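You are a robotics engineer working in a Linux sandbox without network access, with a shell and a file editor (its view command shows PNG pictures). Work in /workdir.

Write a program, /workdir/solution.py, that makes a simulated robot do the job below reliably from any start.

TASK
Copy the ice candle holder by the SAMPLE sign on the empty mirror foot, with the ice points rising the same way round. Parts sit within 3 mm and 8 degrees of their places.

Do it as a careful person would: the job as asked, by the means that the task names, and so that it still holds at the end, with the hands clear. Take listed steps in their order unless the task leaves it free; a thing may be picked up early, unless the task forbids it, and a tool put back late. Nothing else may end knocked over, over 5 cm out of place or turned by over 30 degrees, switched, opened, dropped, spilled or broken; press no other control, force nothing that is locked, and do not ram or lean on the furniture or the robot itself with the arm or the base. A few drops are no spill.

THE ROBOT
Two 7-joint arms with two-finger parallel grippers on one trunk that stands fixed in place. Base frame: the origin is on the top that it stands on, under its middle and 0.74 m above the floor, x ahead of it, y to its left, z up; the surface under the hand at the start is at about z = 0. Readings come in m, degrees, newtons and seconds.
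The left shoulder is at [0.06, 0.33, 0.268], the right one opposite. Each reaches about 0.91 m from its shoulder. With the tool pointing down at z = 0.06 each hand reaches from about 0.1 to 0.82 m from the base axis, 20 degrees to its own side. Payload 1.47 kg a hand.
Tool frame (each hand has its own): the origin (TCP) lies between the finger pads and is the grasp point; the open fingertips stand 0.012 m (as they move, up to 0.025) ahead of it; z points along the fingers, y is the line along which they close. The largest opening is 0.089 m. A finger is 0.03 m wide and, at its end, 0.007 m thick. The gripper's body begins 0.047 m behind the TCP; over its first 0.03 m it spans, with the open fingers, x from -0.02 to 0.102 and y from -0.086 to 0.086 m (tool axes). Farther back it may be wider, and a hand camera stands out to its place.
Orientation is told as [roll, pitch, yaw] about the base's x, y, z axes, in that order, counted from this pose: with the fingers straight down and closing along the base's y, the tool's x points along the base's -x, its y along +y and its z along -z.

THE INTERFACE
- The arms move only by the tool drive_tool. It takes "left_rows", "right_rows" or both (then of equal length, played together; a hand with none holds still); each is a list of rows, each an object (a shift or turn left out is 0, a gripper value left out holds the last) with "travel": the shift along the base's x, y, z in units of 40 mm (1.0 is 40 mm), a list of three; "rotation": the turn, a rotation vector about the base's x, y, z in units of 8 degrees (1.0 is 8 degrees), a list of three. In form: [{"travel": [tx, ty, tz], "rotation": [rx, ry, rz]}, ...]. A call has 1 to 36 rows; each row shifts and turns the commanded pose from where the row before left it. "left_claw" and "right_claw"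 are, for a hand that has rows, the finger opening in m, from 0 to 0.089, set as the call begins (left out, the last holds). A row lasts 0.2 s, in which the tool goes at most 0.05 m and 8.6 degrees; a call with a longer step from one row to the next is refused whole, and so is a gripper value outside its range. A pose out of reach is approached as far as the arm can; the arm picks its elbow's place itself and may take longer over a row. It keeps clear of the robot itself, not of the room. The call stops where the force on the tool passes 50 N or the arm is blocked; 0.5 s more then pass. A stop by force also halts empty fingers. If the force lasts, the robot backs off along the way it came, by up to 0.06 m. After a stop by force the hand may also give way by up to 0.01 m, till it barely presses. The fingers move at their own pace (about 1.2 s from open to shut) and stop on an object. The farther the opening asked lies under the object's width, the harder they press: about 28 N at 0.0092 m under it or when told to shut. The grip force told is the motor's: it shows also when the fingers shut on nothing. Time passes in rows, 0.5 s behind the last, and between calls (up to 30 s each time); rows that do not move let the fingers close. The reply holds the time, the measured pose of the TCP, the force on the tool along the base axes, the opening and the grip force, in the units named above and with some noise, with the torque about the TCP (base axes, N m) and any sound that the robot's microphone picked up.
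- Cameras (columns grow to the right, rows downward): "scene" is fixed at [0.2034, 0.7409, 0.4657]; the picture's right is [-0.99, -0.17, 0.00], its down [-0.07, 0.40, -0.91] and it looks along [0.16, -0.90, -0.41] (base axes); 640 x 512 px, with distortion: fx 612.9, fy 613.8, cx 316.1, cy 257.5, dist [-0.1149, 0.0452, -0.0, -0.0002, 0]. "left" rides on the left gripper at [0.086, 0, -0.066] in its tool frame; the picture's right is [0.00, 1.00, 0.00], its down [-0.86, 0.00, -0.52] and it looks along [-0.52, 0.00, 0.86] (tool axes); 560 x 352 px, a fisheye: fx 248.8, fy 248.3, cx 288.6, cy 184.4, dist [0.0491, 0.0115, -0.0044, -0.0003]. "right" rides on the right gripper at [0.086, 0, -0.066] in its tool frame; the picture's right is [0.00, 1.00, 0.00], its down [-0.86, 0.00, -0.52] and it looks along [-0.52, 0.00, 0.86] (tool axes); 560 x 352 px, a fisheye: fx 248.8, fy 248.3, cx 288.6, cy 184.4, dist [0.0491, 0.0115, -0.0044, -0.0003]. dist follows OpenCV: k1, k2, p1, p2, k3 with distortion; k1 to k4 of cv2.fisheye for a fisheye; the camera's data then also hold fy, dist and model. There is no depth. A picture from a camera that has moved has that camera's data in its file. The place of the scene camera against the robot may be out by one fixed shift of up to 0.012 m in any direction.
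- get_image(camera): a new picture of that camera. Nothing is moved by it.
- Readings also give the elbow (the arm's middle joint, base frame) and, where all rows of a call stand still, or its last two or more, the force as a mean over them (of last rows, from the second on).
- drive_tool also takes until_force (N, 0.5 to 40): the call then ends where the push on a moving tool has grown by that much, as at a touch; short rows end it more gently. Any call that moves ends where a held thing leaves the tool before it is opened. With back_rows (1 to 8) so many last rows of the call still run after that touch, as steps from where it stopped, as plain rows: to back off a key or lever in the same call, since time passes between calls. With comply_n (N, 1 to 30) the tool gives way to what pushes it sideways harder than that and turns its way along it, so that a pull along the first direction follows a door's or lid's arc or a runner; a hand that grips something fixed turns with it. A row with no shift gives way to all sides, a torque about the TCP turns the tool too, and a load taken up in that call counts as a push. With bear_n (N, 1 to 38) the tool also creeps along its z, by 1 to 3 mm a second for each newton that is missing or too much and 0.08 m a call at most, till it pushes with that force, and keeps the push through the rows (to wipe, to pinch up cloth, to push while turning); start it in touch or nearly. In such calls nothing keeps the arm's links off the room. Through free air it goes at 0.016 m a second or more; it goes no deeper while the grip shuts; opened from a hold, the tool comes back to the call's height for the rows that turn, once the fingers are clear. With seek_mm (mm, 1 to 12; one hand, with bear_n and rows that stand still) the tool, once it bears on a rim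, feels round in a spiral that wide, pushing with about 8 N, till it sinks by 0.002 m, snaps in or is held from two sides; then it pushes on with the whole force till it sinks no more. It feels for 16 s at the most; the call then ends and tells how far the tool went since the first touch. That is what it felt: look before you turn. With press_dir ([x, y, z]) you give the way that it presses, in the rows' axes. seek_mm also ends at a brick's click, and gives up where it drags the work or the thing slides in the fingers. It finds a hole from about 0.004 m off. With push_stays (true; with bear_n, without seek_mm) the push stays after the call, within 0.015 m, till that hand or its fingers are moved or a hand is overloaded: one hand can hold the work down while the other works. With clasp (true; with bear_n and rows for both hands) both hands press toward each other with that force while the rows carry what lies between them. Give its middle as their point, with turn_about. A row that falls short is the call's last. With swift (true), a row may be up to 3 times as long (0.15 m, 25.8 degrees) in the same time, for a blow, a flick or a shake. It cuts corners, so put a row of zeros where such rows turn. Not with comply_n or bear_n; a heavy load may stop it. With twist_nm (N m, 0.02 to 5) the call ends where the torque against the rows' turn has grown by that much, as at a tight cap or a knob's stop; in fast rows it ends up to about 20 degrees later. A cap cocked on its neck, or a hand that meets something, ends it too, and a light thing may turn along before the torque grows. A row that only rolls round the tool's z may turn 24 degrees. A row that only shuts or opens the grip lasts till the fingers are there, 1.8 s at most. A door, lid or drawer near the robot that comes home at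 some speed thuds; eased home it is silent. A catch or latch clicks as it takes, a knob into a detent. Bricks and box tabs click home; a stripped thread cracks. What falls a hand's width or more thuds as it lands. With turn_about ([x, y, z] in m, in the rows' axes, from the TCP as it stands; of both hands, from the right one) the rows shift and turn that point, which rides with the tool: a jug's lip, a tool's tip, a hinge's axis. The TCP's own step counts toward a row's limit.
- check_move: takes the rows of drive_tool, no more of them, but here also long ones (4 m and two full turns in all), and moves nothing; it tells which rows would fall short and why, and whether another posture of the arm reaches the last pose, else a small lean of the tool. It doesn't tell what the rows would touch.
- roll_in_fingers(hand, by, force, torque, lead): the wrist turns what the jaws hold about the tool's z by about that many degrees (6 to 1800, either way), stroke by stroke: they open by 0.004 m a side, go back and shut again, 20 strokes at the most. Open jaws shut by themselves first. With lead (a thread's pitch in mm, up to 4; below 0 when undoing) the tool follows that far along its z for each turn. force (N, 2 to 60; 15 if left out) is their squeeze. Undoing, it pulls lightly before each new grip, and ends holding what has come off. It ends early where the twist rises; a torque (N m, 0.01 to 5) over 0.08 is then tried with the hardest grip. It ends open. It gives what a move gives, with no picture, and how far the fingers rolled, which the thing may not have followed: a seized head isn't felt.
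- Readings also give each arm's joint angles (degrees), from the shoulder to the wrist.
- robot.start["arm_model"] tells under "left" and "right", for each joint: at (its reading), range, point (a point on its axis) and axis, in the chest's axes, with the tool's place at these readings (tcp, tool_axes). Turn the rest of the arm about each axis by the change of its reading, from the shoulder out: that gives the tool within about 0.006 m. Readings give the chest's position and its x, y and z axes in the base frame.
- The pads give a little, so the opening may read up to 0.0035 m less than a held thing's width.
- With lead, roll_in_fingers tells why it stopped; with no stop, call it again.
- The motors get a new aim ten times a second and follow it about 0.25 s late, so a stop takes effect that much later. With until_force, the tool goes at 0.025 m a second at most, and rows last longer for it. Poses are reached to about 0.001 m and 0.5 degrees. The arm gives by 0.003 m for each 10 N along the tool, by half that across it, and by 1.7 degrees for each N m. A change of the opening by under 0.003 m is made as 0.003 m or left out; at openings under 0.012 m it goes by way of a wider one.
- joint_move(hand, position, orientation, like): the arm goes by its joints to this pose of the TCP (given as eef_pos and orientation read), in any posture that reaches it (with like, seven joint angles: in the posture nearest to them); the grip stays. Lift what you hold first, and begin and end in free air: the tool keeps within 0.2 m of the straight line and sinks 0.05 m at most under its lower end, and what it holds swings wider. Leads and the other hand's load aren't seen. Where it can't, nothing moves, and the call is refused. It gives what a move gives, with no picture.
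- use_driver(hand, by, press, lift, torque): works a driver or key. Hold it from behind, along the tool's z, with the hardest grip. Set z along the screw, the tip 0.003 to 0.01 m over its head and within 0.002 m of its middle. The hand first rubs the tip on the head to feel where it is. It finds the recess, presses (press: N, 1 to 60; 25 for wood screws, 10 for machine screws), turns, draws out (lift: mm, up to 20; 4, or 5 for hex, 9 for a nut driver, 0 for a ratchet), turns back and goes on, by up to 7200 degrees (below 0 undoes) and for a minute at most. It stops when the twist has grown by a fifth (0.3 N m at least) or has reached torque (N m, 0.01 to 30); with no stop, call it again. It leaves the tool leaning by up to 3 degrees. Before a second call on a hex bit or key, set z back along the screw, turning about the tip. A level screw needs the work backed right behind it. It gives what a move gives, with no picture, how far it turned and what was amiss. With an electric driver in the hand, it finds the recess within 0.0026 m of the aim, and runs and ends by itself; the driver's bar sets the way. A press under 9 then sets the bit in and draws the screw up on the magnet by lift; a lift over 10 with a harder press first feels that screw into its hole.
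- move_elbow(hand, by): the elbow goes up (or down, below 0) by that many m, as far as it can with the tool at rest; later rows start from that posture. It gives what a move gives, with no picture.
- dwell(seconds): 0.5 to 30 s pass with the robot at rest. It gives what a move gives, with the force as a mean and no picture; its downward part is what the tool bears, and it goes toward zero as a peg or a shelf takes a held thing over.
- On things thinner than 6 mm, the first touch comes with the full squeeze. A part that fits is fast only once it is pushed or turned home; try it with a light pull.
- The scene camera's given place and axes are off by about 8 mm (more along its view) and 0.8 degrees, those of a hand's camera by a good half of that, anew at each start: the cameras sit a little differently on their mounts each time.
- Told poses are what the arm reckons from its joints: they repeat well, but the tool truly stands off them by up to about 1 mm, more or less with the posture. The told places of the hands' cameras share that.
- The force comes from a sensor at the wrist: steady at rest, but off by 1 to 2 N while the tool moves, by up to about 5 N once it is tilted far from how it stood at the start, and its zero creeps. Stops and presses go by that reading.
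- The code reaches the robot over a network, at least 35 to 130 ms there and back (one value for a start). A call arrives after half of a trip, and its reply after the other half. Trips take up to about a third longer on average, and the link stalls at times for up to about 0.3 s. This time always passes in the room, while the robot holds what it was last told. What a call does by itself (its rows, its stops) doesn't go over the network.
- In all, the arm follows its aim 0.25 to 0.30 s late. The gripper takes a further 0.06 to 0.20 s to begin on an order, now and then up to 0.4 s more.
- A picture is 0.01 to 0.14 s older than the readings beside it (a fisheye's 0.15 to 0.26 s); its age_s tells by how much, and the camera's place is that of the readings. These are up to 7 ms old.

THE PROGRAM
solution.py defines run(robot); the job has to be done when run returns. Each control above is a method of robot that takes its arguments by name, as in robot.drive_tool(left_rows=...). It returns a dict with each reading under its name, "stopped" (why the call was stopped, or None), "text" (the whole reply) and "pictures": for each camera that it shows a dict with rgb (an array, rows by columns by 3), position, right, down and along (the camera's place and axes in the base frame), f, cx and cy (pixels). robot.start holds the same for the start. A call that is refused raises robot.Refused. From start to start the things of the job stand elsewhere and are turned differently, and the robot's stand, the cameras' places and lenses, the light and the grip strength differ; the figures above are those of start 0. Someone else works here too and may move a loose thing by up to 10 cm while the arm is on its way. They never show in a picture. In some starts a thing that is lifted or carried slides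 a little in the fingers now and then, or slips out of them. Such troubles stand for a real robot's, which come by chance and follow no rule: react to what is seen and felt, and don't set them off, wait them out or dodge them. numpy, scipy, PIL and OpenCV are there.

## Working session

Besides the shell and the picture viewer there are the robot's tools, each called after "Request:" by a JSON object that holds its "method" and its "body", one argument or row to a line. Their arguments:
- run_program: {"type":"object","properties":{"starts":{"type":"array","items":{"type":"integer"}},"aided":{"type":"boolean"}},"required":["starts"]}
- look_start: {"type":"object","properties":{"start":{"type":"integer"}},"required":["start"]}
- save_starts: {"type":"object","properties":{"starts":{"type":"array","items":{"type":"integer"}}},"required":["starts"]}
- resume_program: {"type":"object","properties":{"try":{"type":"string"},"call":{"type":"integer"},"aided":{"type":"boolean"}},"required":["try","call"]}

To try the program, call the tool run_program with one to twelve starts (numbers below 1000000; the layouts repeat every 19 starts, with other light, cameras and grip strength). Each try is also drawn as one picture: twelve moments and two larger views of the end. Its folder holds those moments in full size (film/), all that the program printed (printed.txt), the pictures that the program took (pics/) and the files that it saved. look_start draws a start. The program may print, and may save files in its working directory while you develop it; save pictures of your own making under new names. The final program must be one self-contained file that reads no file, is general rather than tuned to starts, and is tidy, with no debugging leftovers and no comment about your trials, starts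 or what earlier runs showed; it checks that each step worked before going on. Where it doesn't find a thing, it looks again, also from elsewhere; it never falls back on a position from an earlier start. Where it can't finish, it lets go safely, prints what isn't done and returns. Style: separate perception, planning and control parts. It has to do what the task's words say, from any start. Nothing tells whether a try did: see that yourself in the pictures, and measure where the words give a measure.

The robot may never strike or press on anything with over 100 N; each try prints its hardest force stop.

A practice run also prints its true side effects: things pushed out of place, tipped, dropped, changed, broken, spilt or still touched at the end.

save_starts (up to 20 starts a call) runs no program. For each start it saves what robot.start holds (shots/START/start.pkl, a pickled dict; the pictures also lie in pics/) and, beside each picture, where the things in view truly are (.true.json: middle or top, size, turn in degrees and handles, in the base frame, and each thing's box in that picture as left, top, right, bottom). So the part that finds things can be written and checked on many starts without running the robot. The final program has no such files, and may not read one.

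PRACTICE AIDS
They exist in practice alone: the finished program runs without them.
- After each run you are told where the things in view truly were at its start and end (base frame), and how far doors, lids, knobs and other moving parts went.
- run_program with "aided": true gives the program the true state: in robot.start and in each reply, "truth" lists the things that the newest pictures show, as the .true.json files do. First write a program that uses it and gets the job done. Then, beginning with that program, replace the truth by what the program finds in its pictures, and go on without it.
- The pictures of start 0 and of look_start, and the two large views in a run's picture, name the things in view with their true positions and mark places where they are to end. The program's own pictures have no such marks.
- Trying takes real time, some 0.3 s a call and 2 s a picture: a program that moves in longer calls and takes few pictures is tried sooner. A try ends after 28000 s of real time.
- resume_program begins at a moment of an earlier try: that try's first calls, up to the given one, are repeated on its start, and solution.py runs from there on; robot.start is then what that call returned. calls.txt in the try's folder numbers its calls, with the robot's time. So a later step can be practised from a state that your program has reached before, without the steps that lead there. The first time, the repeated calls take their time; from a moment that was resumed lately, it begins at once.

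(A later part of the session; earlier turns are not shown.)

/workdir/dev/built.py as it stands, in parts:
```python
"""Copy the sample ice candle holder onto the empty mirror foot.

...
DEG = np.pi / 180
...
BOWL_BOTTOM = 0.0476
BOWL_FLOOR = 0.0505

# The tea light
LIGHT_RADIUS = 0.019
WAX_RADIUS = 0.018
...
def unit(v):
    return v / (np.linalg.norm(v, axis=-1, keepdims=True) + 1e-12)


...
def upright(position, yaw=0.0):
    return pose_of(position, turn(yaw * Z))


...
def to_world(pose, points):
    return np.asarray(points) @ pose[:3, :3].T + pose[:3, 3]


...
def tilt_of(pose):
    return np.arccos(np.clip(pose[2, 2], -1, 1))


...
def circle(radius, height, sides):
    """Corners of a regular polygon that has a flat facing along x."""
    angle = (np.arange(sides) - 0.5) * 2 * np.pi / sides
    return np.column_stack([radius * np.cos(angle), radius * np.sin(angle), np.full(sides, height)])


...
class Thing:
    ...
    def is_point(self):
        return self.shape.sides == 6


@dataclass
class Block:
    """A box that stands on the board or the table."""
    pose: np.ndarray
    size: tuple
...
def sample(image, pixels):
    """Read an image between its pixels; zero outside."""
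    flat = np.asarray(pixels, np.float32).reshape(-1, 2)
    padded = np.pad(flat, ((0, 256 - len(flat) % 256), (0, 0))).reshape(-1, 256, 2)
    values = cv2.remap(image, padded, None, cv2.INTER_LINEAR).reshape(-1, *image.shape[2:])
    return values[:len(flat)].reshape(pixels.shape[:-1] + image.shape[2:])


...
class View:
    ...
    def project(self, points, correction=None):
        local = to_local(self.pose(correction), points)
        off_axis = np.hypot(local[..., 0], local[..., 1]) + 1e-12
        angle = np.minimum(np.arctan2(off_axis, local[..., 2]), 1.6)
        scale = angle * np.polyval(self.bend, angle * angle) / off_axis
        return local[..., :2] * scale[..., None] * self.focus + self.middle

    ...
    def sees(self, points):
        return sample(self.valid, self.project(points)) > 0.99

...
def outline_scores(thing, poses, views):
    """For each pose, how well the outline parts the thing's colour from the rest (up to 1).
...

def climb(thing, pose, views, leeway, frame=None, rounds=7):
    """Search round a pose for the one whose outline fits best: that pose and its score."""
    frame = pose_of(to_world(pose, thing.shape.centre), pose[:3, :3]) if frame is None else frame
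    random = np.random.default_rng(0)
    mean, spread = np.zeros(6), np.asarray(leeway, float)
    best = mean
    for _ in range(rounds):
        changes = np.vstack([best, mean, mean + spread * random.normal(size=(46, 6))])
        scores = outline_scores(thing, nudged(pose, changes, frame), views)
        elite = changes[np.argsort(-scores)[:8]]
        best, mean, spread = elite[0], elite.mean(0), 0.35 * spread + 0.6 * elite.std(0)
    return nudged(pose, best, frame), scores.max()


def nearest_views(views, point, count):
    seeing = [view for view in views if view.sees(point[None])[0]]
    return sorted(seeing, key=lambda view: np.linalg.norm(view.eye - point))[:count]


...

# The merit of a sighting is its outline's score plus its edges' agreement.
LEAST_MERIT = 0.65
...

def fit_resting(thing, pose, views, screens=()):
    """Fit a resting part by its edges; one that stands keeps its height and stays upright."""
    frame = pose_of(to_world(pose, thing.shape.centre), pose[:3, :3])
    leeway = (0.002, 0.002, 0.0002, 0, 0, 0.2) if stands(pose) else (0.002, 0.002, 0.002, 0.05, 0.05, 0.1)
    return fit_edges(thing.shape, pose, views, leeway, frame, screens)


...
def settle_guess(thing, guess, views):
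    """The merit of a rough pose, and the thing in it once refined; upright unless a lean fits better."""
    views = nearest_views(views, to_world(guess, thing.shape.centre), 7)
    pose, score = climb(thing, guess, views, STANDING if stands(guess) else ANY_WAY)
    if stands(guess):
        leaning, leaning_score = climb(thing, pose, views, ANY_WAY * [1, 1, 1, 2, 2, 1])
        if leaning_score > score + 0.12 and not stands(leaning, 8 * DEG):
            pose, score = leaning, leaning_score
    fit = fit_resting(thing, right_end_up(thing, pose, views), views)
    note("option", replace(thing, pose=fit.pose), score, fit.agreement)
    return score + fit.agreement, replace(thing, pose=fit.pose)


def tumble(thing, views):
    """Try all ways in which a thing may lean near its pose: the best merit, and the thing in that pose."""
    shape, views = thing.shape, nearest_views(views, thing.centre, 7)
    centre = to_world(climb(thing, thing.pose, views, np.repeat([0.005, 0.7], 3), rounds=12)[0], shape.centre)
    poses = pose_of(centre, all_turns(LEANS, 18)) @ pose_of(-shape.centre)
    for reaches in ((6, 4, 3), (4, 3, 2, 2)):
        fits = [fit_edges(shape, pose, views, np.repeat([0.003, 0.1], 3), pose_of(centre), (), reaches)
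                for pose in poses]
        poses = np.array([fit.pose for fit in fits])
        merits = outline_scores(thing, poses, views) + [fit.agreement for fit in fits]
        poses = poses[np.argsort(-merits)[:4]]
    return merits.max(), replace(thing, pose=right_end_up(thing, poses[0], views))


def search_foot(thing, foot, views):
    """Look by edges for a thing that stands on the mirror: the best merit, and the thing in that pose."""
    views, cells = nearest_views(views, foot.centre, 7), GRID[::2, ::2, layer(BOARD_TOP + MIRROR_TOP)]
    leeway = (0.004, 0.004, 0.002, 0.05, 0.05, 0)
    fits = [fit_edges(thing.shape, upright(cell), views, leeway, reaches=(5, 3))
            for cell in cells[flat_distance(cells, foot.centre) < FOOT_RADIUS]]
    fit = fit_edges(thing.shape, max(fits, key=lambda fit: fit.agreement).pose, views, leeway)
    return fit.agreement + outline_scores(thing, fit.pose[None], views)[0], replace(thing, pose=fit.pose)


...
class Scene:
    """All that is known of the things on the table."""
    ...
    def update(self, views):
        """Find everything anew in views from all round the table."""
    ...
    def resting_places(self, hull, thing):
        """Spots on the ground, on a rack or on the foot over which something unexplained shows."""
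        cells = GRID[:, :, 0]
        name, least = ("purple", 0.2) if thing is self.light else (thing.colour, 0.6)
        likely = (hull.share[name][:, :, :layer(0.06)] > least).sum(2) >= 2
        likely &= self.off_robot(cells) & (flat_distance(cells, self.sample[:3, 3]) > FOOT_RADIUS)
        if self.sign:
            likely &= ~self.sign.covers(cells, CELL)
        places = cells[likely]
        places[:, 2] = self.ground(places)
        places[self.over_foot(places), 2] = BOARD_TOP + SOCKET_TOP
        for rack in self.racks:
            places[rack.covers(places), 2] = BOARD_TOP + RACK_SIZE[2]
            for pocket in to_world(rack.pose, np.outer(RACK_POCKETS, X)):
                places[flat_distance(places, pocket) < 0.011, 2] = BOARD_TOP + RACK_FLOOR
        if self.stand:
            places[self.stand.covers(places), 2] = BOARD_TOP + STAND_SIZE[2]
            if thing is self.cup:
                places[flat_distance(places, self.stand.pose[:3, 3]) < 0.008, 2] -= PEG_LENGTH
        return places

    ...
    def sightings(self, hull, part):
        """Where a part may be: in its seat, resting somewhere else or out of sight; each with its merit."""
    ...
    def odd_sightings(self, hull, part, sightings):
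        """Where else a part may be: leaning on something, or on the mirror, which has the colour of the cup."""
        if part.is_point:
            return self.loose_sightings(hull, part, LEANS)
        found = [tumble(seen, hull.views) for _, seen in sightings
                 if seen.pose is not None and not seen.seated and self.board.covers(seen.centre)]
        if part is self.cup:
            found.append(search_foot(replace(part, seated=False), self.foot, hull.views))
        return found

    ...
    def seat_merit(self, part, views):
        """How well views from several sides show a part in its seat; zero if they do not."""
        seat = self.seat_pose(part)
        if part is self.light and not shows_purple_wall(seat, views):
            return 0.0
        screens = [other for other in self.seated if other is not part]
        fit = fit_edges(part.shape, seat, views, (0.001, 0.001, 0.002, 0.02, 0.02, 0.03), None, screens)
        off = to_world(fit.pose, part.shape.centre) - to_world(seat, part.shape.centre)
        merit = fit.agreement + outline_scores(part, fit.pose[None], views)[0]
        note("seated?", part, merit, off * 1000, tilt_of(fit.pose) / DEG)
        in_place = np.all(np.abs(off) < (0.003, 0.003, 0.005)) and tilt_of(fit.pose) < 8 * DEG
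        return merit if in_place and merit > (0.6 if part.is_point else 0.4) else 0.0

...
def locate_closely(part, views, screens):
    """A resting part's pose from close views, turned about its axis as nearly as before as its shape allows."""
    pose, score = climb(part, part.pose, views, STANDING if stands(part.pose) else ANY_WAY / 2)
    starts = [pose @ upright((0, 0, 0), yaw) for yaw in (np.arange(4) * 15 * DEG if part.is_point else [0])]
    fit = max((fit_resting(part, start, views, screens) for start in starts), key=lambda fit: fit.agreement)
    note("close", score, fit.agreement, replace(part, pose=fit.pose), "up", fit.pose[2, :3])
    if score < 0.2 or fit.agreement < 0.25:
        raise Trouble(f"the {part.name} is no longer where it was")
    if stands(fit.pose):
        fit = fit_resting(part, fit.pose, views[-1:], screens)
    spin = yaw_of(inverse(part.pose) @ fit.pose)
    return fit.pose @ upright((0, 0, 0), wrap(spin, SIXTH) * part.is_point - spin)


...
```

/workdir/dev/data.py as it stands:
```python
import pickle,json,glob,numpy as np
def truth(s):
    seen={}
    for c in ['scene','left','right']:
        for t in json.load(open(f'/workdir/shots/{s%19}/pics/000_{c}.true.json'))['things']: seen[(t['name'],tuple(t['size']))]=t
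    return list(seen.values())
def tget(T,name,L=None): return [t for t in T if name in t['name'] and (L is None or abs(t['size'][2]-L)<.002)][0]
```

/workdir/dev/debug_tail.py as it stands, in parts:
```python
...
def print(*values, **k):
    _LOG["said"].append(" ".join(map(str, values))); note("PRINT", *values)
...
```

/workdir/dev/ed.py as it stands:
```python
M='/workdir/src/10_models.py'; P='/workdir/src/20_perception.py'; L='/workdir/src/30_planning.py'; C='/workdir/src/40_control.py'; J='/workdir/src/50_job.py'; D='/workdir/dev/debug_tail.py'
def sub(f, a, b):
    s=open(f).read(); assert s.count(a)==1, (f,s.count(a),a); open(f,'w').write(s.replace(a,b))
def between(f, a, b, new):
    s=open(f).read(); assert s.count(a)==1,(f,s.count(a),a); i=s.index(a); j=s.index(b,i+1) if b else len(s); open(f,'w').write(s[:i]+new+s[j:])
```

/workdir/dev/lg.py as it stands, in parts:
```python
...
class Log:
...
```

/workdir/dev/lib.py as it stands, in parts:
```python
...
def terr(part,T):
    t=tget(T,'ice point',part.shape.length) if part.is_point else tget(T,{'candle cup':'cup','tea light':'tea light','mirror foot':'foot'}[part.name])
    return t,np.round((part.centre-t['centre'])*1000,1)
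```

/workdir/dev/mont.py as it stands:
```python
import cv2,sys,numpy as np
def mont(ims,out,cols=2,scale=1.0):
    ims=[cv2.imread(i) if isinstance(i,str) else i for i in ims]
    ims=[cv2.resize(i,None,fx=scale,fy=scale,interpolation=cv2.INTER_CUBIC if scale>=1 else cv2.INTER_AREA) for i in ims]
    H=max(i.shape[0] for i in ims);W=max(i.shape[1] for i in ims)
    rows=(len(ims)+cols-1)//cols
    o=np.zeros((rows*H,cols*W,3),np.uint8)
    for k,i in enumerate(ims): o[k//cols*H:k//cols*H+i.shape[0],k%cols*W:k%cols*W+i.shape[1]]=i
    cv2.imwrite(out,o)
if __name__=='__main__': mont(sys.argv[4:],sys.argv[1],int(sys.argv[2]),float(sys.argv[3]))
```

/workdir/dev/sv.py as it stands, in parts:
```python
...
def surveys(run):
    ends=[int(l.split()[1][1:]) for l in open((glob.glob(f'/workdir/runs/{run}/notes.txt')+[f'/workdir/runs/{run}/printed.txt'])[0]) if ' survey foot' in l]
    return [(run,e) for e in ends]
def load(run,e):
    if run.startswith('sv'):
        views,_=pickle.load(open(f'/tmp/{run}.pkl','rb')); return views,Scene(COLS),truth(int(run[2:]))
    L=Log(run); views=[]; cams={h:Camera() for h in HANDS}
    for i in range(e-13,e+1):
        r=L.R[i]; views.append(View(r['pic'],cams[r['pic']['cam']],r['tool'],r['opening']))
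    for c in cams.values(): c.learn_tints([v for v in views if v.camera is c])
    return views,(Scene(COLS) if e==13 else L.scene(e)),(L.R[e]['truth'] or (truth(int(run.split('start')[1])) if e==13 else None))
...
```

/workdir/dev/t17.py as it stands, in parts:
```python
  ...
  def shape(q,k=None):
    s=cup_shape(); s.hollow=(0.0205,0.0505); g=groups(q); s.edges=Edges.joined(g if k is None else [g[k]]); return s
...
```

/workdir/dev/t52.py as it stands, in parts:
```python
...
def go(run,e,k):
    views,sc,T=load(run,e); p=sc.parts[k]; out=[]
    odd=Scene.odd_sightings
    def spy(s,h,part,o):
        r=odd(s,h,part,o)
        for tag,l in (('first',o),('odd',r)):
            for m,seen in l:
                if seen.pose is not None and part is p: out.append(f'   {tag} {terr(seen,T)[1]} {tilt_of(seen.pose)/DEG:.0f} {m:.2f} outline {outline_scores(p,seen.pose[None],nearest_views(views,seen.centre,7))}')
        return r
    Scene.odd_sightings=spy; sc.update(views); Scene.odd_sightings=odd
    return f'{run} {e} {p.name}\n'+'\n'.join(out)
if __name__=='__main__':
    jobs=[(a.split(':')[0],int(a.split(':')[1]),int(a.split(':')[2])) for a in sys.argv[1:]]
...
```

```bash
cd /workdir/runs; sed -n 36,47p 038_start110/notes.txt | cut -c1-280; sed -n 126,190p 038_start110/notes.txt | cut -c1-240 | grep -v "seated?\|found"; cat /workdir/dev/lg.py; cat /workdir/dev/t50.py
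```

```text
  164 v26 close 0.9756 0.5498 66 mm cle at [207.1 -165.2 33.1] tilt 0.0 | err [1.1 -0.18 0.09] true tilt 0 yawerr -2 up [0.00 0.00 1.00]
  168 v27 close 0.8476 0.5384 66 mm cle at [207.0 -165.1 33.3] tilt 0.0 | err [0.99 -0.08 0.26] true tilt 0 yawerr 1 up [-0.00 0.00 1.00]
  175 v27 grip 0.0199 0.02 [-0.09 -0.29 -0.13] [0.40 -0.30 0.00]
  181 v28 in hand [-0.14 0.32 -0.10] [-0.02 0.00 0.01] 0.4881 0.5333 0.0199 66 mm cle at [295.5 -3.8 170.0] tilt 0.2 | err [0.55 -0.85 0.01] true tilt 0 yawerr -0
  184 v29 foot [0.92 0.07 0.00] 0.13 0.7537 105
  189 v30 foot [-0.39 -0.41 0.00] 0.02106 0.8159 58
  195 v30 stopped  [0.80 -0.50 1.2] [0.03 0.06 0.01]
  195 v30 down [0.88 0.02 0.63]
  199 v31 foot [0.51 0.32 0.00] 0.01766 0.6983 97
  215 v31 plan 78 mm teal ice point stand 7356 left stand cost 4.99 open 0.041 len 0.018 pick [152.6 117.1 30.9] yaw -13 lean [0.16 -31.5] place [270.7 50.5 68.0] yaw 60 lean [-0.00 60.0]
  222 v32 close 1 0.6386 78 mm tea at [173.9 112.1 9.7] tilt 90.4 | err [-0.11 -0.93 -0.34] true tilt 90 up [-0.99 0.11 -0.01]
  226 v32 short [-1.2 -1.8 55.4] [0.00 0.60 0.40] clock: 225.7
  552 v84 TROUBLE the mirror foot is no longer where it was
  552 v84 aside right stand cost 2.76 open 0.064 len 0.013 pick [373.1 2.0 210.0] yaw 166 lean [-0.04 39.8] place [498.2 -26.6 81.1] yaw 150 lean [-0.01 39.8]
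  564 v84 stopped  [-1.1 -1.0 0.00] [0.14 -0.12 0.11]
  564 v84 down [-0.57 -0.57 -1.0]
  569 v85 PRINT Setback: the mirror foot is no longer where it was.
  620 v99 survey foot 0.5317
  620 v99 plan candle cup seat 916 left seat cost 1.80 open 0.064 len 0.013 pick [497.7 -24.4 79.7] yaw -177 lean [-0.00 0.00] place [374.9 1.3 90.7] yaw -178 lean [0.00 0.00]
  639 v100 close 0.6124 0.6389 candle cu at [496.9 -24.8 39.0] tilt 0.0 | err [-0.11 -0.76 -0.02] true tilt 0 up [-0.00 0.00 1.0]
  642 v101 close 0.4945 0.6 candle cu at [496.6 -24.7 39.3] tilt 0.0 | err [-0.37 -0.74 0.34] true tilt 0 up [0.00 -0.00 1.0]
  648 v101 grip 0.0456 0.0456 [0.22 -0.53 -0.03] [0.20 0.70 0.30]
  654 v102 in hand [0.62 0.14 0.46] [0.14 0.04 -0.00] 0.7665 0.7794 0.0451 candle cu at [255.6 31.4 166.9] tilt 0.1 | err [-1.4 -0.56 0.94] true tilt 1
  657 v103 in hand [0.14 -0.08 -0.06] [0.13 0.01 -0.00] 0.7772 0.7847 0.0451 candle cu at [374.9 1.4 167.5] tilt 0.2 | err [-1.1 -0.57 0.49] true tilt 1
  657 v103 foot [-0.04 0.33 0.00] -0.1988 0.7889 93
  663 v104 in hand [0.19 -0.03 -0.09] [0.11 0.08 -0.00] 0.757 0.7656 0.0451 candle cu at [375.0 1.2 74.0] tilt 0.3 | err [-0.97 -0.84 0.97] true tilt 1
  663 v104 foot [0.54 -0.53 0.00] -0.4556 0.5021 60
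  670 v104 stopped  [-0.10 0.80 0.20] [-0.10 0.06 0.02]
  670 v104 down [0.97 0.21 0.79]
  670 v105 in hand [0.21 -0.02 -0.09] [0.07 0.10 0.00] 0.7784 0.7846 0.0451 candle cu at [374.5 1.1 50.9] tilt 0.3 | err [-0.48 -0.91 0.91] true tilt 1
  670 v105 home? [-0.70 -0.22 0.88] 0.3688
  675 v106 foot [-0.31 0.33 0.00] 0.422 0.9138 58
  682 v106 plan tea light seat 1008 right seat cost 3.83 open 0.056 len 0.009 pick [391.0 -277.8 41.3] yaw 154 lean [0.00 0.00] place [375.1 1.5 103.1] yaw 152 lean [0.00 0.00]
  685 v107 close 0.655 0.7317 tea light at [390.0 -277.4 27.7] tilt 0.0 | err [-0.04 -0.44 -0.31] true tilt 0 up [0.00 -0.00 1.0]
  689 v108 close 0.6011 0.6193 tea light at [389.6 -277.1 27.8] tilt 0.0 | err [-0.39 -0.08 -0.20] true tilt 0 up [-0.00 -0.00 1.00]
  695 v108 grip 0.0367 0.038 [0.43 0.11 0.35] [-0.10 -0.60 1.0]
  702 v109 in hand [-0.36 0.17 -0.47] [0.00 -0.08 -0.00] 0.8594 0.9343 0.0367 tea light at [254.9 -28.2 156.5] tilt 0.1 | err [-0.11 -0.16 0.53] true tilt 0
  705 v110 in hand [-0.08 0.08 -0.14] [0.01 -0.08 -0.00] 0.7368 0.7406 0.0367 tea light at [375.9 1.2 156.3] tilt 0.1 | err [-0.12 0.16 0.27] true tilt 0
  705 v110 foot [0.97 0.28 0.00] -0.148 0.7219 64
  710 v111 in hand [0.25 -0.09 0.27] [0.01 0.37 -0.00] 0.8397 0.8822 0.0367 tea light at [376.3 1.7 109.5] tilt 0.3 | err [0.33 -0.25 0.49] true tilt 0
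  710 v111 foot [-0.42 0.13 0.00] 0.2746 0.6605 59
  715 v111 stopped  [-0.50 -0.80 1.4] [0.09 -0.04 0.00]
  715 v111 down [0.20 0.02 2.4]
  715 v112 in hand [0.19 -0.00 0.12] [0.00 0.28 -0.00] 0.7229 0.7668 0.0367 tea light at [375.7 1.4 91.7] tilt 0.5 | err [-0.32 -0.59 0.70] true tilt 0
  715 v112 home? [0.11 -0.01 2.3] 0.4846
  720 v113 foot [0.45 -0.17 0.00] -0.1656 0.7391 64
  720 v113 plan 90 mm clear ice point seat 660 right seat cost 2.31 open 0.038 len 0.022 pick [322.6 -253.7 91.6] yaw 121 lean [-0.00 -15.0] place [382.0 -53.7 98.0] yaw 122 lean [0.00 -15.0]
  722 v114 close 0.6635 0.4725 90 mm cle at [317.4 -245.5 57.1] tilt 0.0 | err [0.35 -0.48 0.11] true tilt 0 yawerr 1 up [0.00 -0.00 1.00]
  725 v115 close 0.6985 0.4692 90 mm cle at [317.4 -245.4 57.2] tilt 0.0 | err [0.37 -0.41 0.24] true tilt 0 yawerr 2 up [0.00 -0.00 1.00]
  733 v115 grip 0.0199 0.02 [0.09 -0.23 -0.40] [-0.50 -0.20 1.0]
  738 v116 in hand [-0.13 -0.48 -0.03] [0.06 -0.02 -0.01] 0.4833 0.518 0.0199 90 mm cle at [227.6 -76.5 180.6] tilt 0.3 | err [0.60 0.49 -0.41] true tilt 0 yawerr 1
  741 v117 foot [0.38 -0.42 0.00] -0.2168 0.8079 61
  746 v118 foot [-0.01 0.29 0.00] -0.1214 0.7516 46
  752 v118 stopped  [-0.50 -0.30 1.4] [-0.05 -0.10 -0.02]
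  752 v118 down [1.1 0.20 0.51]
  756 v119 foot [-0.27 0.09 0.00] 0.2112 0.7531 49
  756 v119 plan 102 mm teal ice point seat 974 right seat cost 1.05 open 0.038 len 0.022 pick [314.2 -125.7 105.2] yaw -60 lean [-0.00 0.00] place [335.3 -23.4 111.5] yaw -58 lean [-0.00 -0.00]
  763 v120 close 0.9282 0.5842 102 mm te at [314.3 -126.3 63.2] tilt 0.0 | err [0.26 -1.3 0.16] true tilt 0 yawerr -2 up [-0.00 0.00 1.00]
  766 v121 close 0.8379 0.5983 102 mm te at [314.5 -126.1 63.3] tilt 0.0 | err [0.50 -1.1 0.26] true tilt 0 yawerr -1 up [-0.00 0.00 1.00]
  773 v121 grip 0.0199 0.02 [0.03 0.36 0.05] [-0.10 -0.60 0.60]
  777 v122 in hand [0.13 0.21 0.09] [-0.03 0.03 0.01] 0.844 0.8452 0.0199 102 mm te at [365.7 -144.0 187.7] tilt 0.0 | err [1.7 -2.0 -0.27] true tilt 0 yawerr -0
  780 v123 foot [-0.35 -1.3 -0.00] -0.1943 0.6215 61
  785 v124 foot [0.13 0.30 -0.00] -0.4074 0.576 49
  791 v124 stopped  [-0.50 -0.20 1.0] [0.14 -0.11 0.01]
from lib import *
np.set_printoptions(suppress=True,linewidth=200,precision=2)
class Log:
    def __init__(s,d):
        s.d=pickle.load(open(glob.glob(f'/workdir/runs/{d}/log.pkl')[0],'rb')); s.cams={}; s.R=s.d['views']; s.c={}
        for h in HANDS: s.cams[h]=Camera(); vars(s.cams[h]).update(s.d['cams'][h])
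    def __getitem__(s,i):
        if i not in s.c:
            r=s.R[i]; import copy; cam=copy.copy(s.cams[r['pic']['cam']]); cam.correction=r.get('corr',cam.correction); cam.mounts=[]; s.c[i]=View(r['pic'],cam,r['tool'],r['opening'])
        return s.c[i]
    def scene(s,i):
        sc=Scene(COLS); r=s.R[i]; b={k:v and Block(*v) for k,v in s.d['blocks'].items()}
        sc.board,sc.stand,sc.sign=b['board'],b['stand'],b['sign']; sc.racks=[b[k] for k in (0,1) if k in b]
        sc.foot.pose=r['foot']; sc.sample=s.d['sample']
        for p in sc.parts: p.pose,p.seated=r['parts'][p.name]; p.seat=s.d['seats'][p.name]
        sc.sample_parts=[Thing("sample",p.shape,p.colour,sc.sample@p.seat) for p in sc.parts]+[Thing("sample",sc.foot.shape,"clear",sc.sample)]
        return sc
if __name__=='__main__':
    L=Log(sys.argv[1]); ims=[]
    for i in map(int,sys.argv[2:]):
        sc=L.scene(i); th=[(p.shape,p.pose) for p in sc.parts+[sc.foot] if p.pose is not None]
        h=L.R[i].get('held')
        if h: th.append(([p for p in sc.parts if p.name==h[0]][0].shape,L[i].tool@h[1]))
        ims.append(draw(L[i],th,scale=2))
    mont(ims,'/workdir/v/a.png',2,0.75)
from lg import *
ims=[]
for a in sys.argv[1:]:
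    run,i=a.split(':'); i=int(i); L=Log(run); sc=L.scene(i); th=[(p.shape,p.pose) for p in sc.parts+[sc.foot] if p.pose is not None]
    ims.append(draw(L[i],th,scale=2)); m=L[i].masks
    ims.append(cv2.resize(np.uint8(255*np.dstack([m['board'],m['solid'],m['wood']])*(0.4+0.6*L[i].valid[...,None])),None,fx=2,fy=2))
mont(ims,'/workdir/v/a.png',2,0.75)
```

```bash
cd /workdir/dev; export OMP_NUM_THREADS=1; python3 lg.py 038_start110 65 66 84 32; python3 - <<'E'
from lg import *
L=Log('038_start110')
for i in (64,65,66,67,68,80):
    for t in L.R[i]['truth']:
        if 'cup' in t['name'] or 'light' in t['name']: print(i,L.R[i]['clock'],t['name'],t['centre'],t['tilt'])
    print(L.R[i]['tool'][:3,3])
E
```

```text
64 435.9 stemmed candle cup [0.481, -0.203, 0.039] 0
64 435.9 purple tea light [0.405, -0.265, 0.028] 0
[ 0.42 -0.02  0.16]
65 444.0 stemmed candle cup [0.481, -0.203, 0.039] 0
65 444.0 purple tea light [0.405, -0.265, 0.028] 0
[ 0.44 -0.14  0.15]
66 447.2 stemmed candle cup [0.436, -0.248, 0.023] 70
66 447.2 purple tea light [0.39, -0.277, 0.028] 0
[ 0.48 -0.2   0.1 ]
67 454.1 stemmed candle cup [0.436, -0.248, 0.023] 70
67 454.1 purple tea light [0.39, -0.277, 0.028] 0
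[ 0.31 -0.19  0.19]
68 457.1 stemmed candle cup [0.436, -0.248, 0.023] 70
68 457.1 purple tea light [0.39, -0.277, 0.028] 0
[ 0.22 -0.14  0.19]
80 497.2 stemmed candle cup [0.436, -0.248, 0.023] 70
80 497.2 purple tea light [0.39, -0.277, 0.028] 0
[0.39 0.35 0.19]
```

View /workdir/v/a.png

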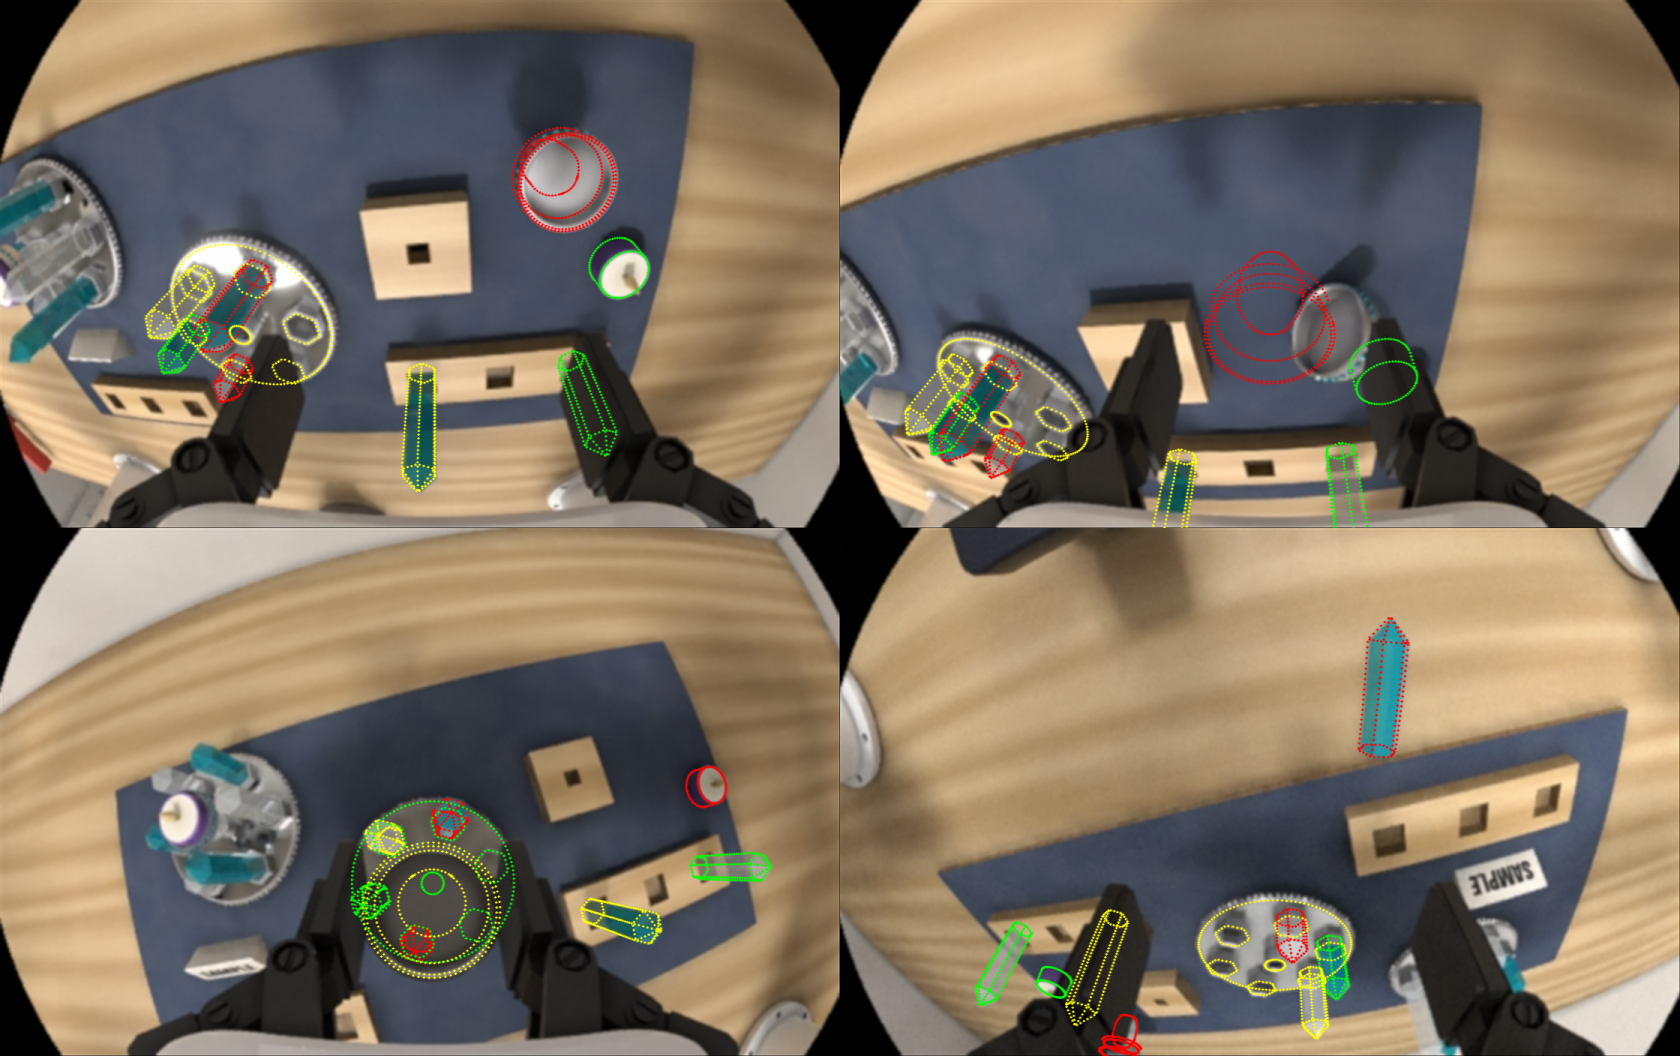

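```bash
cd /workdir/dev; export OMP_NUM_THREADS=1; cat lib.py | head -60; cat > t54.py <<'E'
# gather the cup's sightings (first and odd) in logged surveys
from sv import *
def go(run,e):
    views,sc,T=load(run,e); p=sc.cup; out=[]
    fp=Scene.find_parts
    def spy(s,hull):
        o=s.sightings(hull,s.cup); r=s.odd_sightings(hull,s.cup,o)
        for tag,l in (('first',o),('odd',r)):
            for m,seen in l:
                if seen.pose is not None and m<2.9: out.append((tag,m,seen.pose,seen.seated))
    Scene.find_parts=spy
    try: sc.update(views)
    except Trouble: pass
    Scene.find_parts=fp
    pickle.dump(out,open(f'/tmp/cup_{run}_{e}.pkl','wb'))
    return run,e,len(out)
if __name__=='__main__':
    jobs=[]
    for run in sys.argv[1:]:
        L=Log(run)
        for _,e in surveys(run):
            t=[t for t in L.R[e]['truth'] if 'cup' in t['name']]; f=[t for t in L.R[e]['truth'] if 'empty mirror' in t['name']]
            if not t or not f: continue
            d=np.linalg.norm(np.subtract(t[0]['centre'],f[0]['centre'])[:2])
            print(run,e,t[0]['centre'],t[0]['tilt'],round(d,3))
E
ls /workdir/runs/*/log.pkl | cut -d/ -f4 | tr '\n' ' '; python3 t54.py $(ls /workdir/runs/*/log.pkl | cut -d/ -f4) 2>&1 | awk '$(NF-1)>3'
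```

```text
import glob,sys,types
src=''.join(open(f).read() for f in sorted(glob.glob('/workdir/src/[0-9]*.py')))
if open('/workdir/dev/built.py').read()!=src: open('/workdir/dev/built.py','w').write(src)
from built import *
import pickle,time
from data import *
from mont import mont
def tool_of(r,h): return pose_of(r[h+'_eef_pos'],Rotation.from_euler('xyz',r[h+'_orientation'],degrees=True).as_matrix()@TOOL_DOWN)
COLS=[np.array(c) for c in ((0.06,0.33),(0.06,-0.33),(0,0))]
def draw(view,things,crop=None,scale=4,half=50):
    im=np.clip(view.rgb[...,::-1],0,255).astype(np.uint8)
    if crop is not None:
        c=view.project(np.array(crop)); o=np.round(c-half); size=(int(2*half*scale),)*2
    else: o=np.zeros(2); size=(im.shape[1]*scale,im.shape[0]*scale)
    M=np.array([[scale,0,-o[0]*scale],[0,scale,-o[1]*scale]],float)
    im=cv2.warpAffine(im,M,size,flags=cv2.INTER_CUBIC)
    for k,(shape,pose) in enumerate(things):
        e=shape.edges
        f=np.einsum("nfk,nk->nf", e.normals, unit(to_local(pose, view.eye) - e.middle))
        sh=((f.min(1)<=0)&(f.max(1)>0))|((f.min(1)>0)&(e.kind!=SMOOTH))
        for t in (-.5,.5):
            for q in (view.project(to_world(pose,e.middle[sh]+t*e.half[sh]))-o)*scale: cv2.circle(im,tuple(np.int32(np.round(q*8))),8,[(0,0,255),(0,255,0),(0,255,255)][k%3],-1,cv2.LINE_AA,3)
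    return im
def terr(part,T):
    t=tget(T,'ice point',part.shape.length) if part.is_point else tget(T,{'candle cup':'cup','tea light':'tea light','mirror foot':'foot'}[part.name])
    return t,np.round((part.centre-t['centre'])*1000,1)
005_start0 006_start0 009_start13 009_start14 009_start16 009_start17 012_start32 017_start45 018_start51 019_start101 019_start105 019_start108 020_start42 022_start63 023_start64 024_start71 025_start74 026_start74 027_start74 028_start64 029_start63 030_start71 035_start5002 035_start5018 035_start5027 035_start5034 035_start5037 035_start5058 035_start5078 035_start5079 037_start114 038_start110 038_start113 038_start115 017_start45 13 [0.308, -0.038, 0.024] 71 0.082
017_start45 33 [0.308, -0.038, 0.024] 71 0.082
018_start51 13 [0.242, -0.002, 0.039] 180 0.122
018_start51 34 [0.475, -0.255, 0.023] 70 0.292
018_start51 50 [0.475, -0.255, 0.023] 70 0.292
020_start42 13 [0.361, 0.016, 0.044] 96 0.004
020_start42 54 [0.487, 0.051, 0.024] 71 0.13
035_start5058 53 [0.47, -0.19, 0.024] 71 0.229
035_start5058 79 [0.509, -0.056, 0.024] 71 0.161
037_start114 13 [0.333, 0.027, 0.04] 72 0.021
037_start114 27 [0.333, 0.027, 0.04] 72 0.021
037_start114 41 [0.333, 0.027, 0.04] 72 0.021
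037_start114 55 [0.333, 0.027, 0.04] 72 0.021
038_start110 80 [0.436, -0.248, 0.023] 70 0.257
```

```bash
cd /workdir/dev; export OMP_NUM_THREADS=1; cat > t55.py <<'E'
from t54 import *
J=[('017_start45',13),('018_start51',13),('018_start51',34),('020_start42',13),('020_start42',54),('035_start5058',53),('037_start114',13),('037_start114',27),('037_start114',41),('037_start114',55),('038_start110',80),('038_start110',99),('012_start32',13),('022_start63',13),('023_start64',13),('024_start71',13),('025_start74',13),('035_start5002',13),('035_start5018',13),('035_start5027',13),('035_start5078',13)]
if __name__=='__main__':
    with Pool(2) as p: print(p.starmap(go,J))
E
time python3 t55.py
```

```text
[('017_start45', 13, 17), ('018_start51', 13, 15), ('018_start51', 34, 15), ('020_start42', 13, 17), ('020_start42', 54, 15), ('035_start5058', 53, 15), ('037_start114', 13, 17), ('037_start114', 27, 15), ('037_start114', 41, 15), ('037_start114', 55, 17), ('038_start110', 80, 15), ('038_start110', 99, 15), ('012_start32', 13, 15), ('022_start63', 13, 10), ('023_start64', 13, 19), ('024_start71', 13, 19), ('025_start74', 13, 17), ('035_start5002', 13, 12), ('035_start5018', 13, 10), ('035_start5027', 13, 15), ('035_start5078', 13, 13)]
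real	8m48.266s
user	15m33.044s
sys	0m11.392s
```

```bash
cd /workdir/dev; export OMP_NUM_THREADS=1; cat > t56.py <<'E'
from t55 import *
def bead(pose,views,h=0.054,r=0.0235,d=0.005):
    rows=np.array([to_world(pose,circle(r,h+k,40)) for k in (0,-d,d)]); normals=circle(1,0,40)@pose[:3,:3].T; out=[]
    for v in views:
        ok=((unit(v.eye-rows[0])*normals).sum(1)>0.4)&v.sees(rows[0])
        t=sample(v.masks['teal'],v.project(rows)); out.append((t[0]-t[1:].max(0))[ok])
    out=np.concatenate(out); return out.sum()/max(len(out),40)
def f(run,e):
    L=Log(run); views=[L[i] for i in range(e-13,e+1)]
    for v,i in zip(views,range(e-13,e+1)):
        nxt=[r for r in L.R[e+1:] if r['pic']['cam']==L.R[i]['pic']['cam']]
        v.camera.correction=nxt[0]['corr'] if nxt else L.cams[L.R[i]['pic']['cam']].correction
    sc=Scene(COLS); s=f'{run} {e}\n'; true=[];false=[]
    for tag,m,pose,seated in pickle.load(open(f'/tmp/cup_{run}_{e}.pkl','rb')):
        c=replace(sc.cup,pose=pose); t,err=terr(c,L.R[e]['truth']); ok=np.abs(err).max()<5 and abs(tilt_of(pose)/DEG-t['tilt'])<15
        vs=nearest_views(views,c.centre,7)
        if ok: true.append((m,tag,t['tilt'],[round(float(bead(pose,vs,h)),2) for h in (0.051,0.0525,0.054,0.0555,0.057)]))
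        else: false.append((round(float(m),2),round(float(bead(pose,vs)),2)))
    if true: m=max(true); s+=f'   true {m[0]:.2f} {m[1:]}'
    return s+f'   false {sorted(false,key=lambda x:-x[0]-x[1])[:3]}'
if __name__=='__main__':
    with Pool(2) as p:
        for r in p.starmap(f,J): print(r.replace('\n',''))
E
time python3 t56.py
```

```text
017_start45 13   true 0.99 ('first', 71, [-0.46, -0.07, 0.39, 0.48, 0.11])   false [(0.57, -0.0), (0.56, 0.0), (0.51, -0.01)]
018_start51 13   true 1.16 ('odd', 180, [0.0, 0.04, 0.05, 0.01, -0.03])   false [(0.78, 0.01), (0.62, 0.06), (0.62, -0.01)]
018_start51 34   true 1.09 ('odd', 70, [-0.3, -0.19, 0.05, 0.26, 0.25])   false [(0.53, 0.0), (0.49, 0.0), (0.41, 0.0)]
020_start42 13   true 0.79 ('odd', 96, [-0.49, -0.03, 0.44, 0.59, 0.19])   false [(0.65, 0.0), (0.5, 0.0), (0.48, 0.0)]
020_start42 54   true 1.05 ('odd', 71, [-0.44, -0.22, 0.15, 0.4, 0.31])   false [(0.54, 0.0), (0.5, -0.0), (0.51, -0.05)]
035_start5058 53   true 0.98 ('first', 71, [-0.3, -0.03, 0.27, 0.34, 0.14])   false [(0.49, 0.0), (0.48, 0.0), (0.46, 0.01)]
037_start114 13   true 0.59 ('odd', 72, [-0.48, -0.09, 0.37, 0.55, 0.24])   false [(0.6, 0.0), (0.56, -0.0), (0.54, 0.0)]
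037_start114 27   true 0.61 ('odd', 72, [-0.5, -0.09, 0.38, 0.57, 0.23])   false [(0.56, 0.0), (0.52, 0.0), (0.46, 0.0)]
037_start114 41   true 0.60 ('odd', 72, [-0.45, -0.06, 0.33, 0.51, 0.19])   false [(0.53, 0.0), (0.5, 0.0), (0.45, 0.0)]
037_start114 55   true 0.62 ('odd', 72, [-0.48, -0.09, 0.37, 0.54, 0.23])   false [(0.61, 0.0), (0.58, 0.0), (0.57, 0.0)]
038_start110 80   true 1.07 ('first', 70, [-0.37, -0.17, 0.12, 0.31, 0.24])   false [(0.5, 0.0), (0.44, 0.0), (0.47, -0.03)]
038_start110 99   true 1.26 ('odd', 0, [-0.58, -0.52, -0.14, 0.33, 0.55])   false [(0.58, 0.0), (0.54, 0.0), (0.47, 0.0)]
012_start32 13   true 1.14 ('odd', 0, [-0.33, -0.27, -0.02, 0.24, 0.3])   false [(0.57, 0.0), (0.5, 0.0), (0.48, 0.0)]
022_start63 13   true 0.98 ('first', 0, [-0.1, -0.14, -0.1, 0.01, 0.11])   false [(0.45, 0.0), (0.44, 0.0), (0.41, 0.0)]
023_start64 13   true 0.85 ('odd', 0, [-0.19, -0.18, -0.08, 0.07, 0.18])   false [(0.59, -0.0), (0.59, 0.0), (0.58, 0.0)]
024_start71 13   true 0.95 ('first', 0, [-0.22, -0.35, -0.32, -0.07, 0.27])   false [(0.59, 0.0), (0.55, -0.02), (0.54, -0.01)]
025_start74 13   true 1.25 ('odd', 0, [-0.39, -0.37, -0.1, 0.26, 0.39])   false [(0.55, 0.0), (0.51, -0.02), (0.48, -0.01)]
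035_start5002 13   true 1.21 ('odd', 0, [-0.33, -0.28, -0.06, 0.2, 0.31])   false [(0.55, 0.0), (0.54, 0.0), (0.5, 0.0)]
035_start5018 13   true 1.23 ('odd', 0, [-0.48, -0.43, -0.13, 0.26, 0.46])   false [(0.53, 0.0), (0.46, -0.02), (0.43, -0.01)]
035_start5027 13   true 1.15 ('odd', 0, [-0.3, -0.26, -0.07, 0.17, 0.27])   false [(0.62, 0.0), (0.58, 0.0), (0.53, 0.0)]
035_start5078 13   true 1.20 ('odd', 0, [-0.4, -0.31, -0.04, 0.22, 0.33])   false [(0.53, 0.0), (0.52, 0.0), (0.5, 0.0)]
real	0m5.170s
user	0m6.661s
sys	0m1.102s
```

```bash
cd /workdir/dev; export OMP_NUM_THREADS=1; cp -r ../src ../backup/src_v1; PYTHONPATH=. python3 - <<'E'
from ed import *
sub(M,"BOWL_FLOOR = 0.0505\n","BOWL_FLOOR = 0.0505\nBEAD_RING = 0.0235\nBEAD_HEIGHT = 0.0555\n")
sub(M,'''        return self.shape.sides == 6

''','''        return self.shape.sides == 6

    @property
    def is_cup(self):
        return self.shape.hollow[0] > 0

''')
sub(P,'''def climb(thing,''','''def bead_score(thing, pose, views):
    """How well the row of teal beads round the cup's bowl shows in this pose (up to 1); other things have none."""
    if not thing.is_cup:
        return 0.0
    rows = np.array([to_world(pose, circle(BEAD_RING, BEAD_HEIGHT + beside, 40)) for beside in (0, -0.005, 0.005)])
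    outward, contrasts = circle(1, 0, 40) @ pose[:3, :3].T, []
    for view in views:
        in_sight = view.sees(rows[0]) & ((unit(view.eye - rows[0]) * outward).sum(1) > 0.4)
        teal = sample(view.masks["teal"], view.project(rows))
        contrasts.extend((teal[0] - teal[1:].max(0))[in_sight])
    return max(sum(contrasts), 0.0) / max(len(contrasts), 40)


def climb(thing,''')
sub(P,"# The merit of a sighting is its outline's score plus its edges' agreement.","# The merit of a sighting is the sum of its outline's score, its beads' score and its edges' agreement.")
sub(P,'''def fit_resting(thing,''','''def merit_of(thing, fit, views):
    return outline_scores(thing, fit.pose[None], views)[0] + bead_score(thing, fit.pose, views) + fit.agreement


def fit_resting(thing,''')
sub(P,"    return score + fit.agreement, replace(thing, pose=fit.pose)","    return score + bead_score(thing, fit.pose, views) + fit.agreement, replace(thing, pose=fit.pose)")
sub(P,'''        poses = np.array([fit.pose for fit in fits])
        merits = outline_scores(thing, poses, views) + [fit.agreement for fit in fits]
        poses = poses[np.argsort(-merits)[:4]]
''','''        merits = np.array([merit_of(thing, fit, views) for fit in fits])
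        poses = [fits[i].pose for i in np.argsort(-merits)[:4]]
''')
sub(P,"    return fit.agreement + outline_scores(thing, fit.pose[None], views)[0], replace(thing, pose=fit.pose)","    return merit_of(thing, fit, views), replace(thing, pose=fit.pose)")
sub(P,"        merit = fit.agreement + outline_scores(part, fit.pose[None], views)[0]","        merit = merit_of(part, fit, views)")
sub(P,'''    starts = [pose @ upright((0, 0, 0), yaw) for yaw in (np.arange(4) * 15 * DEG if part.is_point else [0])]
''','''    starts = [pose @ upright((0, 0, 0), yaw) for yaw in np.arange(4) * 15 * DEG] if part.is_point else [pose, part.pose]
''')
sub(P,"    if score < 0.2 or fit.agreement < 0.25:","    if score + bead_score(part, fit.pose, views) < 0.2 or fit.agreement < 0.25:")
sub(P,"            if thing is self.cup:\n","            if thing.is_cup:\n")
sub(P,"        if part is self.cup:\n","        if part.is_cup:\n")
E
grep -n "scene.cup\|self.cup" ../src/*.py | cut -c1-170; time python3 sv.py 037_start114 020_start42 017_start45 018_start51 038_start110:2:3
```

```text
../src/20_perception.py:585:        self.cup = Thing("candle cup", cup_shape(), "clear", seat=cup_seat, seat_depth=PEG_LENGTH)
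../src/20_perception.py:588:        self.parts = [*self.points, self.cup, self.light]
../src/30_planning.py:475:    return [[SEAT if part is scene.cup else STAND, LAY]]
../src/50_job.py:18:        self.order = (*scene.points[:4], scene.cup, scene.light, *scene.points[4:])
../src/50_job.py:119:                   and (part is not scene.light or scene.cup.seated)]
('037_start114', 13)  worst 1.2 blocks 4 67s
('037_start114', 27)  worst 0.8 blocks 4 56s
('037_start114', 41)  worst 1.0 blocks 4 55s
('037_start114', 55)  worst 0.7 blocks 4 62s
('020_start42', 13)  worst 0.9 blocks 4 67s
('020_start42', 38)  worst 0.9 blocks 4 14s
('020_start42', 54)  worst 1.0 blocks 4 13s
('017_start45', 13)  worst 1.5 blocks 4 18s
('017_start45', 33)  worst 1.3 blocks 4 15s
('018_start51', 13)  worst 0.7 blocks 4 20s
('018_start51', 34)  worst 1.0 blocks 4 15s
('018_start51', 50)  worst 0.7 blocks 4 13s
('038_start110', 80)  worst 2.4 blocks 4 14s
('038_start110', 99)  worst 1.2 blocks 4 13s
real	3m50.593s
user	7m9.047s
sys	0m7.794s
```

```bash
cd /workdir/runs; awk '{print $4}' 036_start113/calls.txt | uniq -c | awk '$1>4' | head -12; sed -n 30,42p 036_start113/calls.txt; awk '{if($4!=p){if(n>4&&p=="check_move")print NR,n,t,$2; n=0;t=$2} n++; p=$4}' 036_start113/calls.txt; ls 036_start113; sed -n 1,24p 038_start113/notes.txt | cut -c1-220
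```

```text
      5 drive_tool
      5 drive_tool
      5 drive_tool
      5 drive_tool
      5 drive_tool
      5 drive_tool
      5 drive_tool
      5 drive_tool
      5 drive_tool
      5 drive_tool
      5 drive_tool
      5 drive_tool
30 46.2 s get_image
31 47.7 s move_elbow
32 49.7 s drive_tool
33 49.8 s get_image
34 52.1 s drive_tool
35 52.2 s get_image
36 76.8 s drive_tool
37 78.0 s move_elbow
38 78.1 s check_move
39 78.1 s check_move
40 82.3 s drive_tool
41 82.4 s get_image
42 83.8 s drive_tool
calls.txt
film
film.png
pics
printed.txt
solution.py
   52 v13 survey foot 0.6753
   52 v13 found 42 mm cle at [140.9 175.9 21.0] tilt 0.0 | err [-0.11 -0.10 0.03] true tilt 0 yawerr 0
   52 v13 found 54 mm tea at [139.1 242.1 27.0] tilt 0.0 | err [0.06 0.06 0.02] true tilt 0 yawerr -1
   52 v13 found 66 mm cle at [191.4 -234.4 41.2] tilt 0.0 | err [0.44 -0.43 0.17] true tilt 0 yawerr 1
   52 v13 found 78 mm tea at [174.3 107.8 47.1] tilt 0.0 | err [0.26 -0.18 0.06] true tilt 0 yawerr 1
   52 v13 found 90 mm cle at [265.1 -266.0 57.2] tilt 0.0 | err [0.09 -1.0 0.16] true tilt 0 yawerr -2
   52 v13 found 102 mm te at [261.8 -145.8 63.1] tilt 0.0 | err [-0.16 -0.76 0.12] true tilt 0 yawerr -1
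   52 v13 found candle cu at [467.3 -264.0 38.9] tilt 0.0 | err [0.34 -0.97 -0.07] true tilt 0
   52 v13 found tea light at [461.7 -193.4 27.9] tilt 0.0 | err [0.69 -1.4 -0.13] true tilt 0
   52 v13 found mirror fo at [322.8 -19.0 20.3] tilt 0.0 | err [-0.23 -1.0 0.25] true tilt 0
   52 v13 plan 42 mm clear ice point seat 220 right seat cost 3.89 open 0.038 len 0.013 pick [140.9 175.9 42.0] yaw 166 lean [-0.00 -0.00] place [280.5 3.7 60.5] yaw -178 lean [0.00 0.00]
   73 v14 close 0.9965 0.4919 42 mm cle at [141.9 175.6 21.0] tilt 0.0 | err [0.92 -0.45 0.04] true tilt 0 yawerr -1 up [0.00 -0.00 1.00]
   76 v15 close 0.732 0.3667 42 mm cle at [141.7 175.3 21.1] tilt 0.0 | err [0.68 -0.74 0.14] true tilt 0 yawerr 2 up [0.00 -0.00 1.00]
   82 v15 grip 0.0201 0.02 [0.03 -0.00 0.04] [0.10 -0.40 0.60]
   88 v16 in hand [0.08 0.18 -0.07] [-0.02 0.17 0.00] 0.5515 0.5662 0.0201 42 mm cle at [220.3 3.4 158.3] tilt 0.3 | err [-0.70 -0.63 0.26] true tilt 0 yawerr -0
   90 v17 foot [0.37 0.31 0.00] -0.09375 0.7978 112
   95 v18 foot [-0.30 -0.30 0.00] -0.01974 0.4108 90
  101 v18 stopped  [-0.10 -0.40 0.60] [0.04 0.02 0.01]
  101 v18 down [0.95 0.08 0.54]
  105 v19 foot [0.40 -0.02 0.00] 0.06707 0.8012 105
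  110 v19 plan 54 mm teal ice point seat 360 left seat cost 3.96 open 0.038 len 0.013 pick [151.4 231.3 48.4] yaw 139 lean [-0.00 -30.0] place [338.2 29.4 66.9] yaw -178 lean [0.00 -30.0]
  110 v19 check left 9 left hand would fall short: row 7 (row 7: the arm would meet the robot's body; short by 0.019 m and 3.0 degrees; another posture o
  110 v19 check left 6 left hand would fall short: row 4, 5, 6 (row 4: the arm would meet the robot's body; short by 0.053 m and 11.0 degrees; another po
  114 v20 close 0.9881 0.5385 54 mm tea at [139.2 242.1 27.0] tilt 0.0 | err [0.21 0.10 -0.00] true tilt 0 yawerr -9 up [0.00 0.00 1.0]
```

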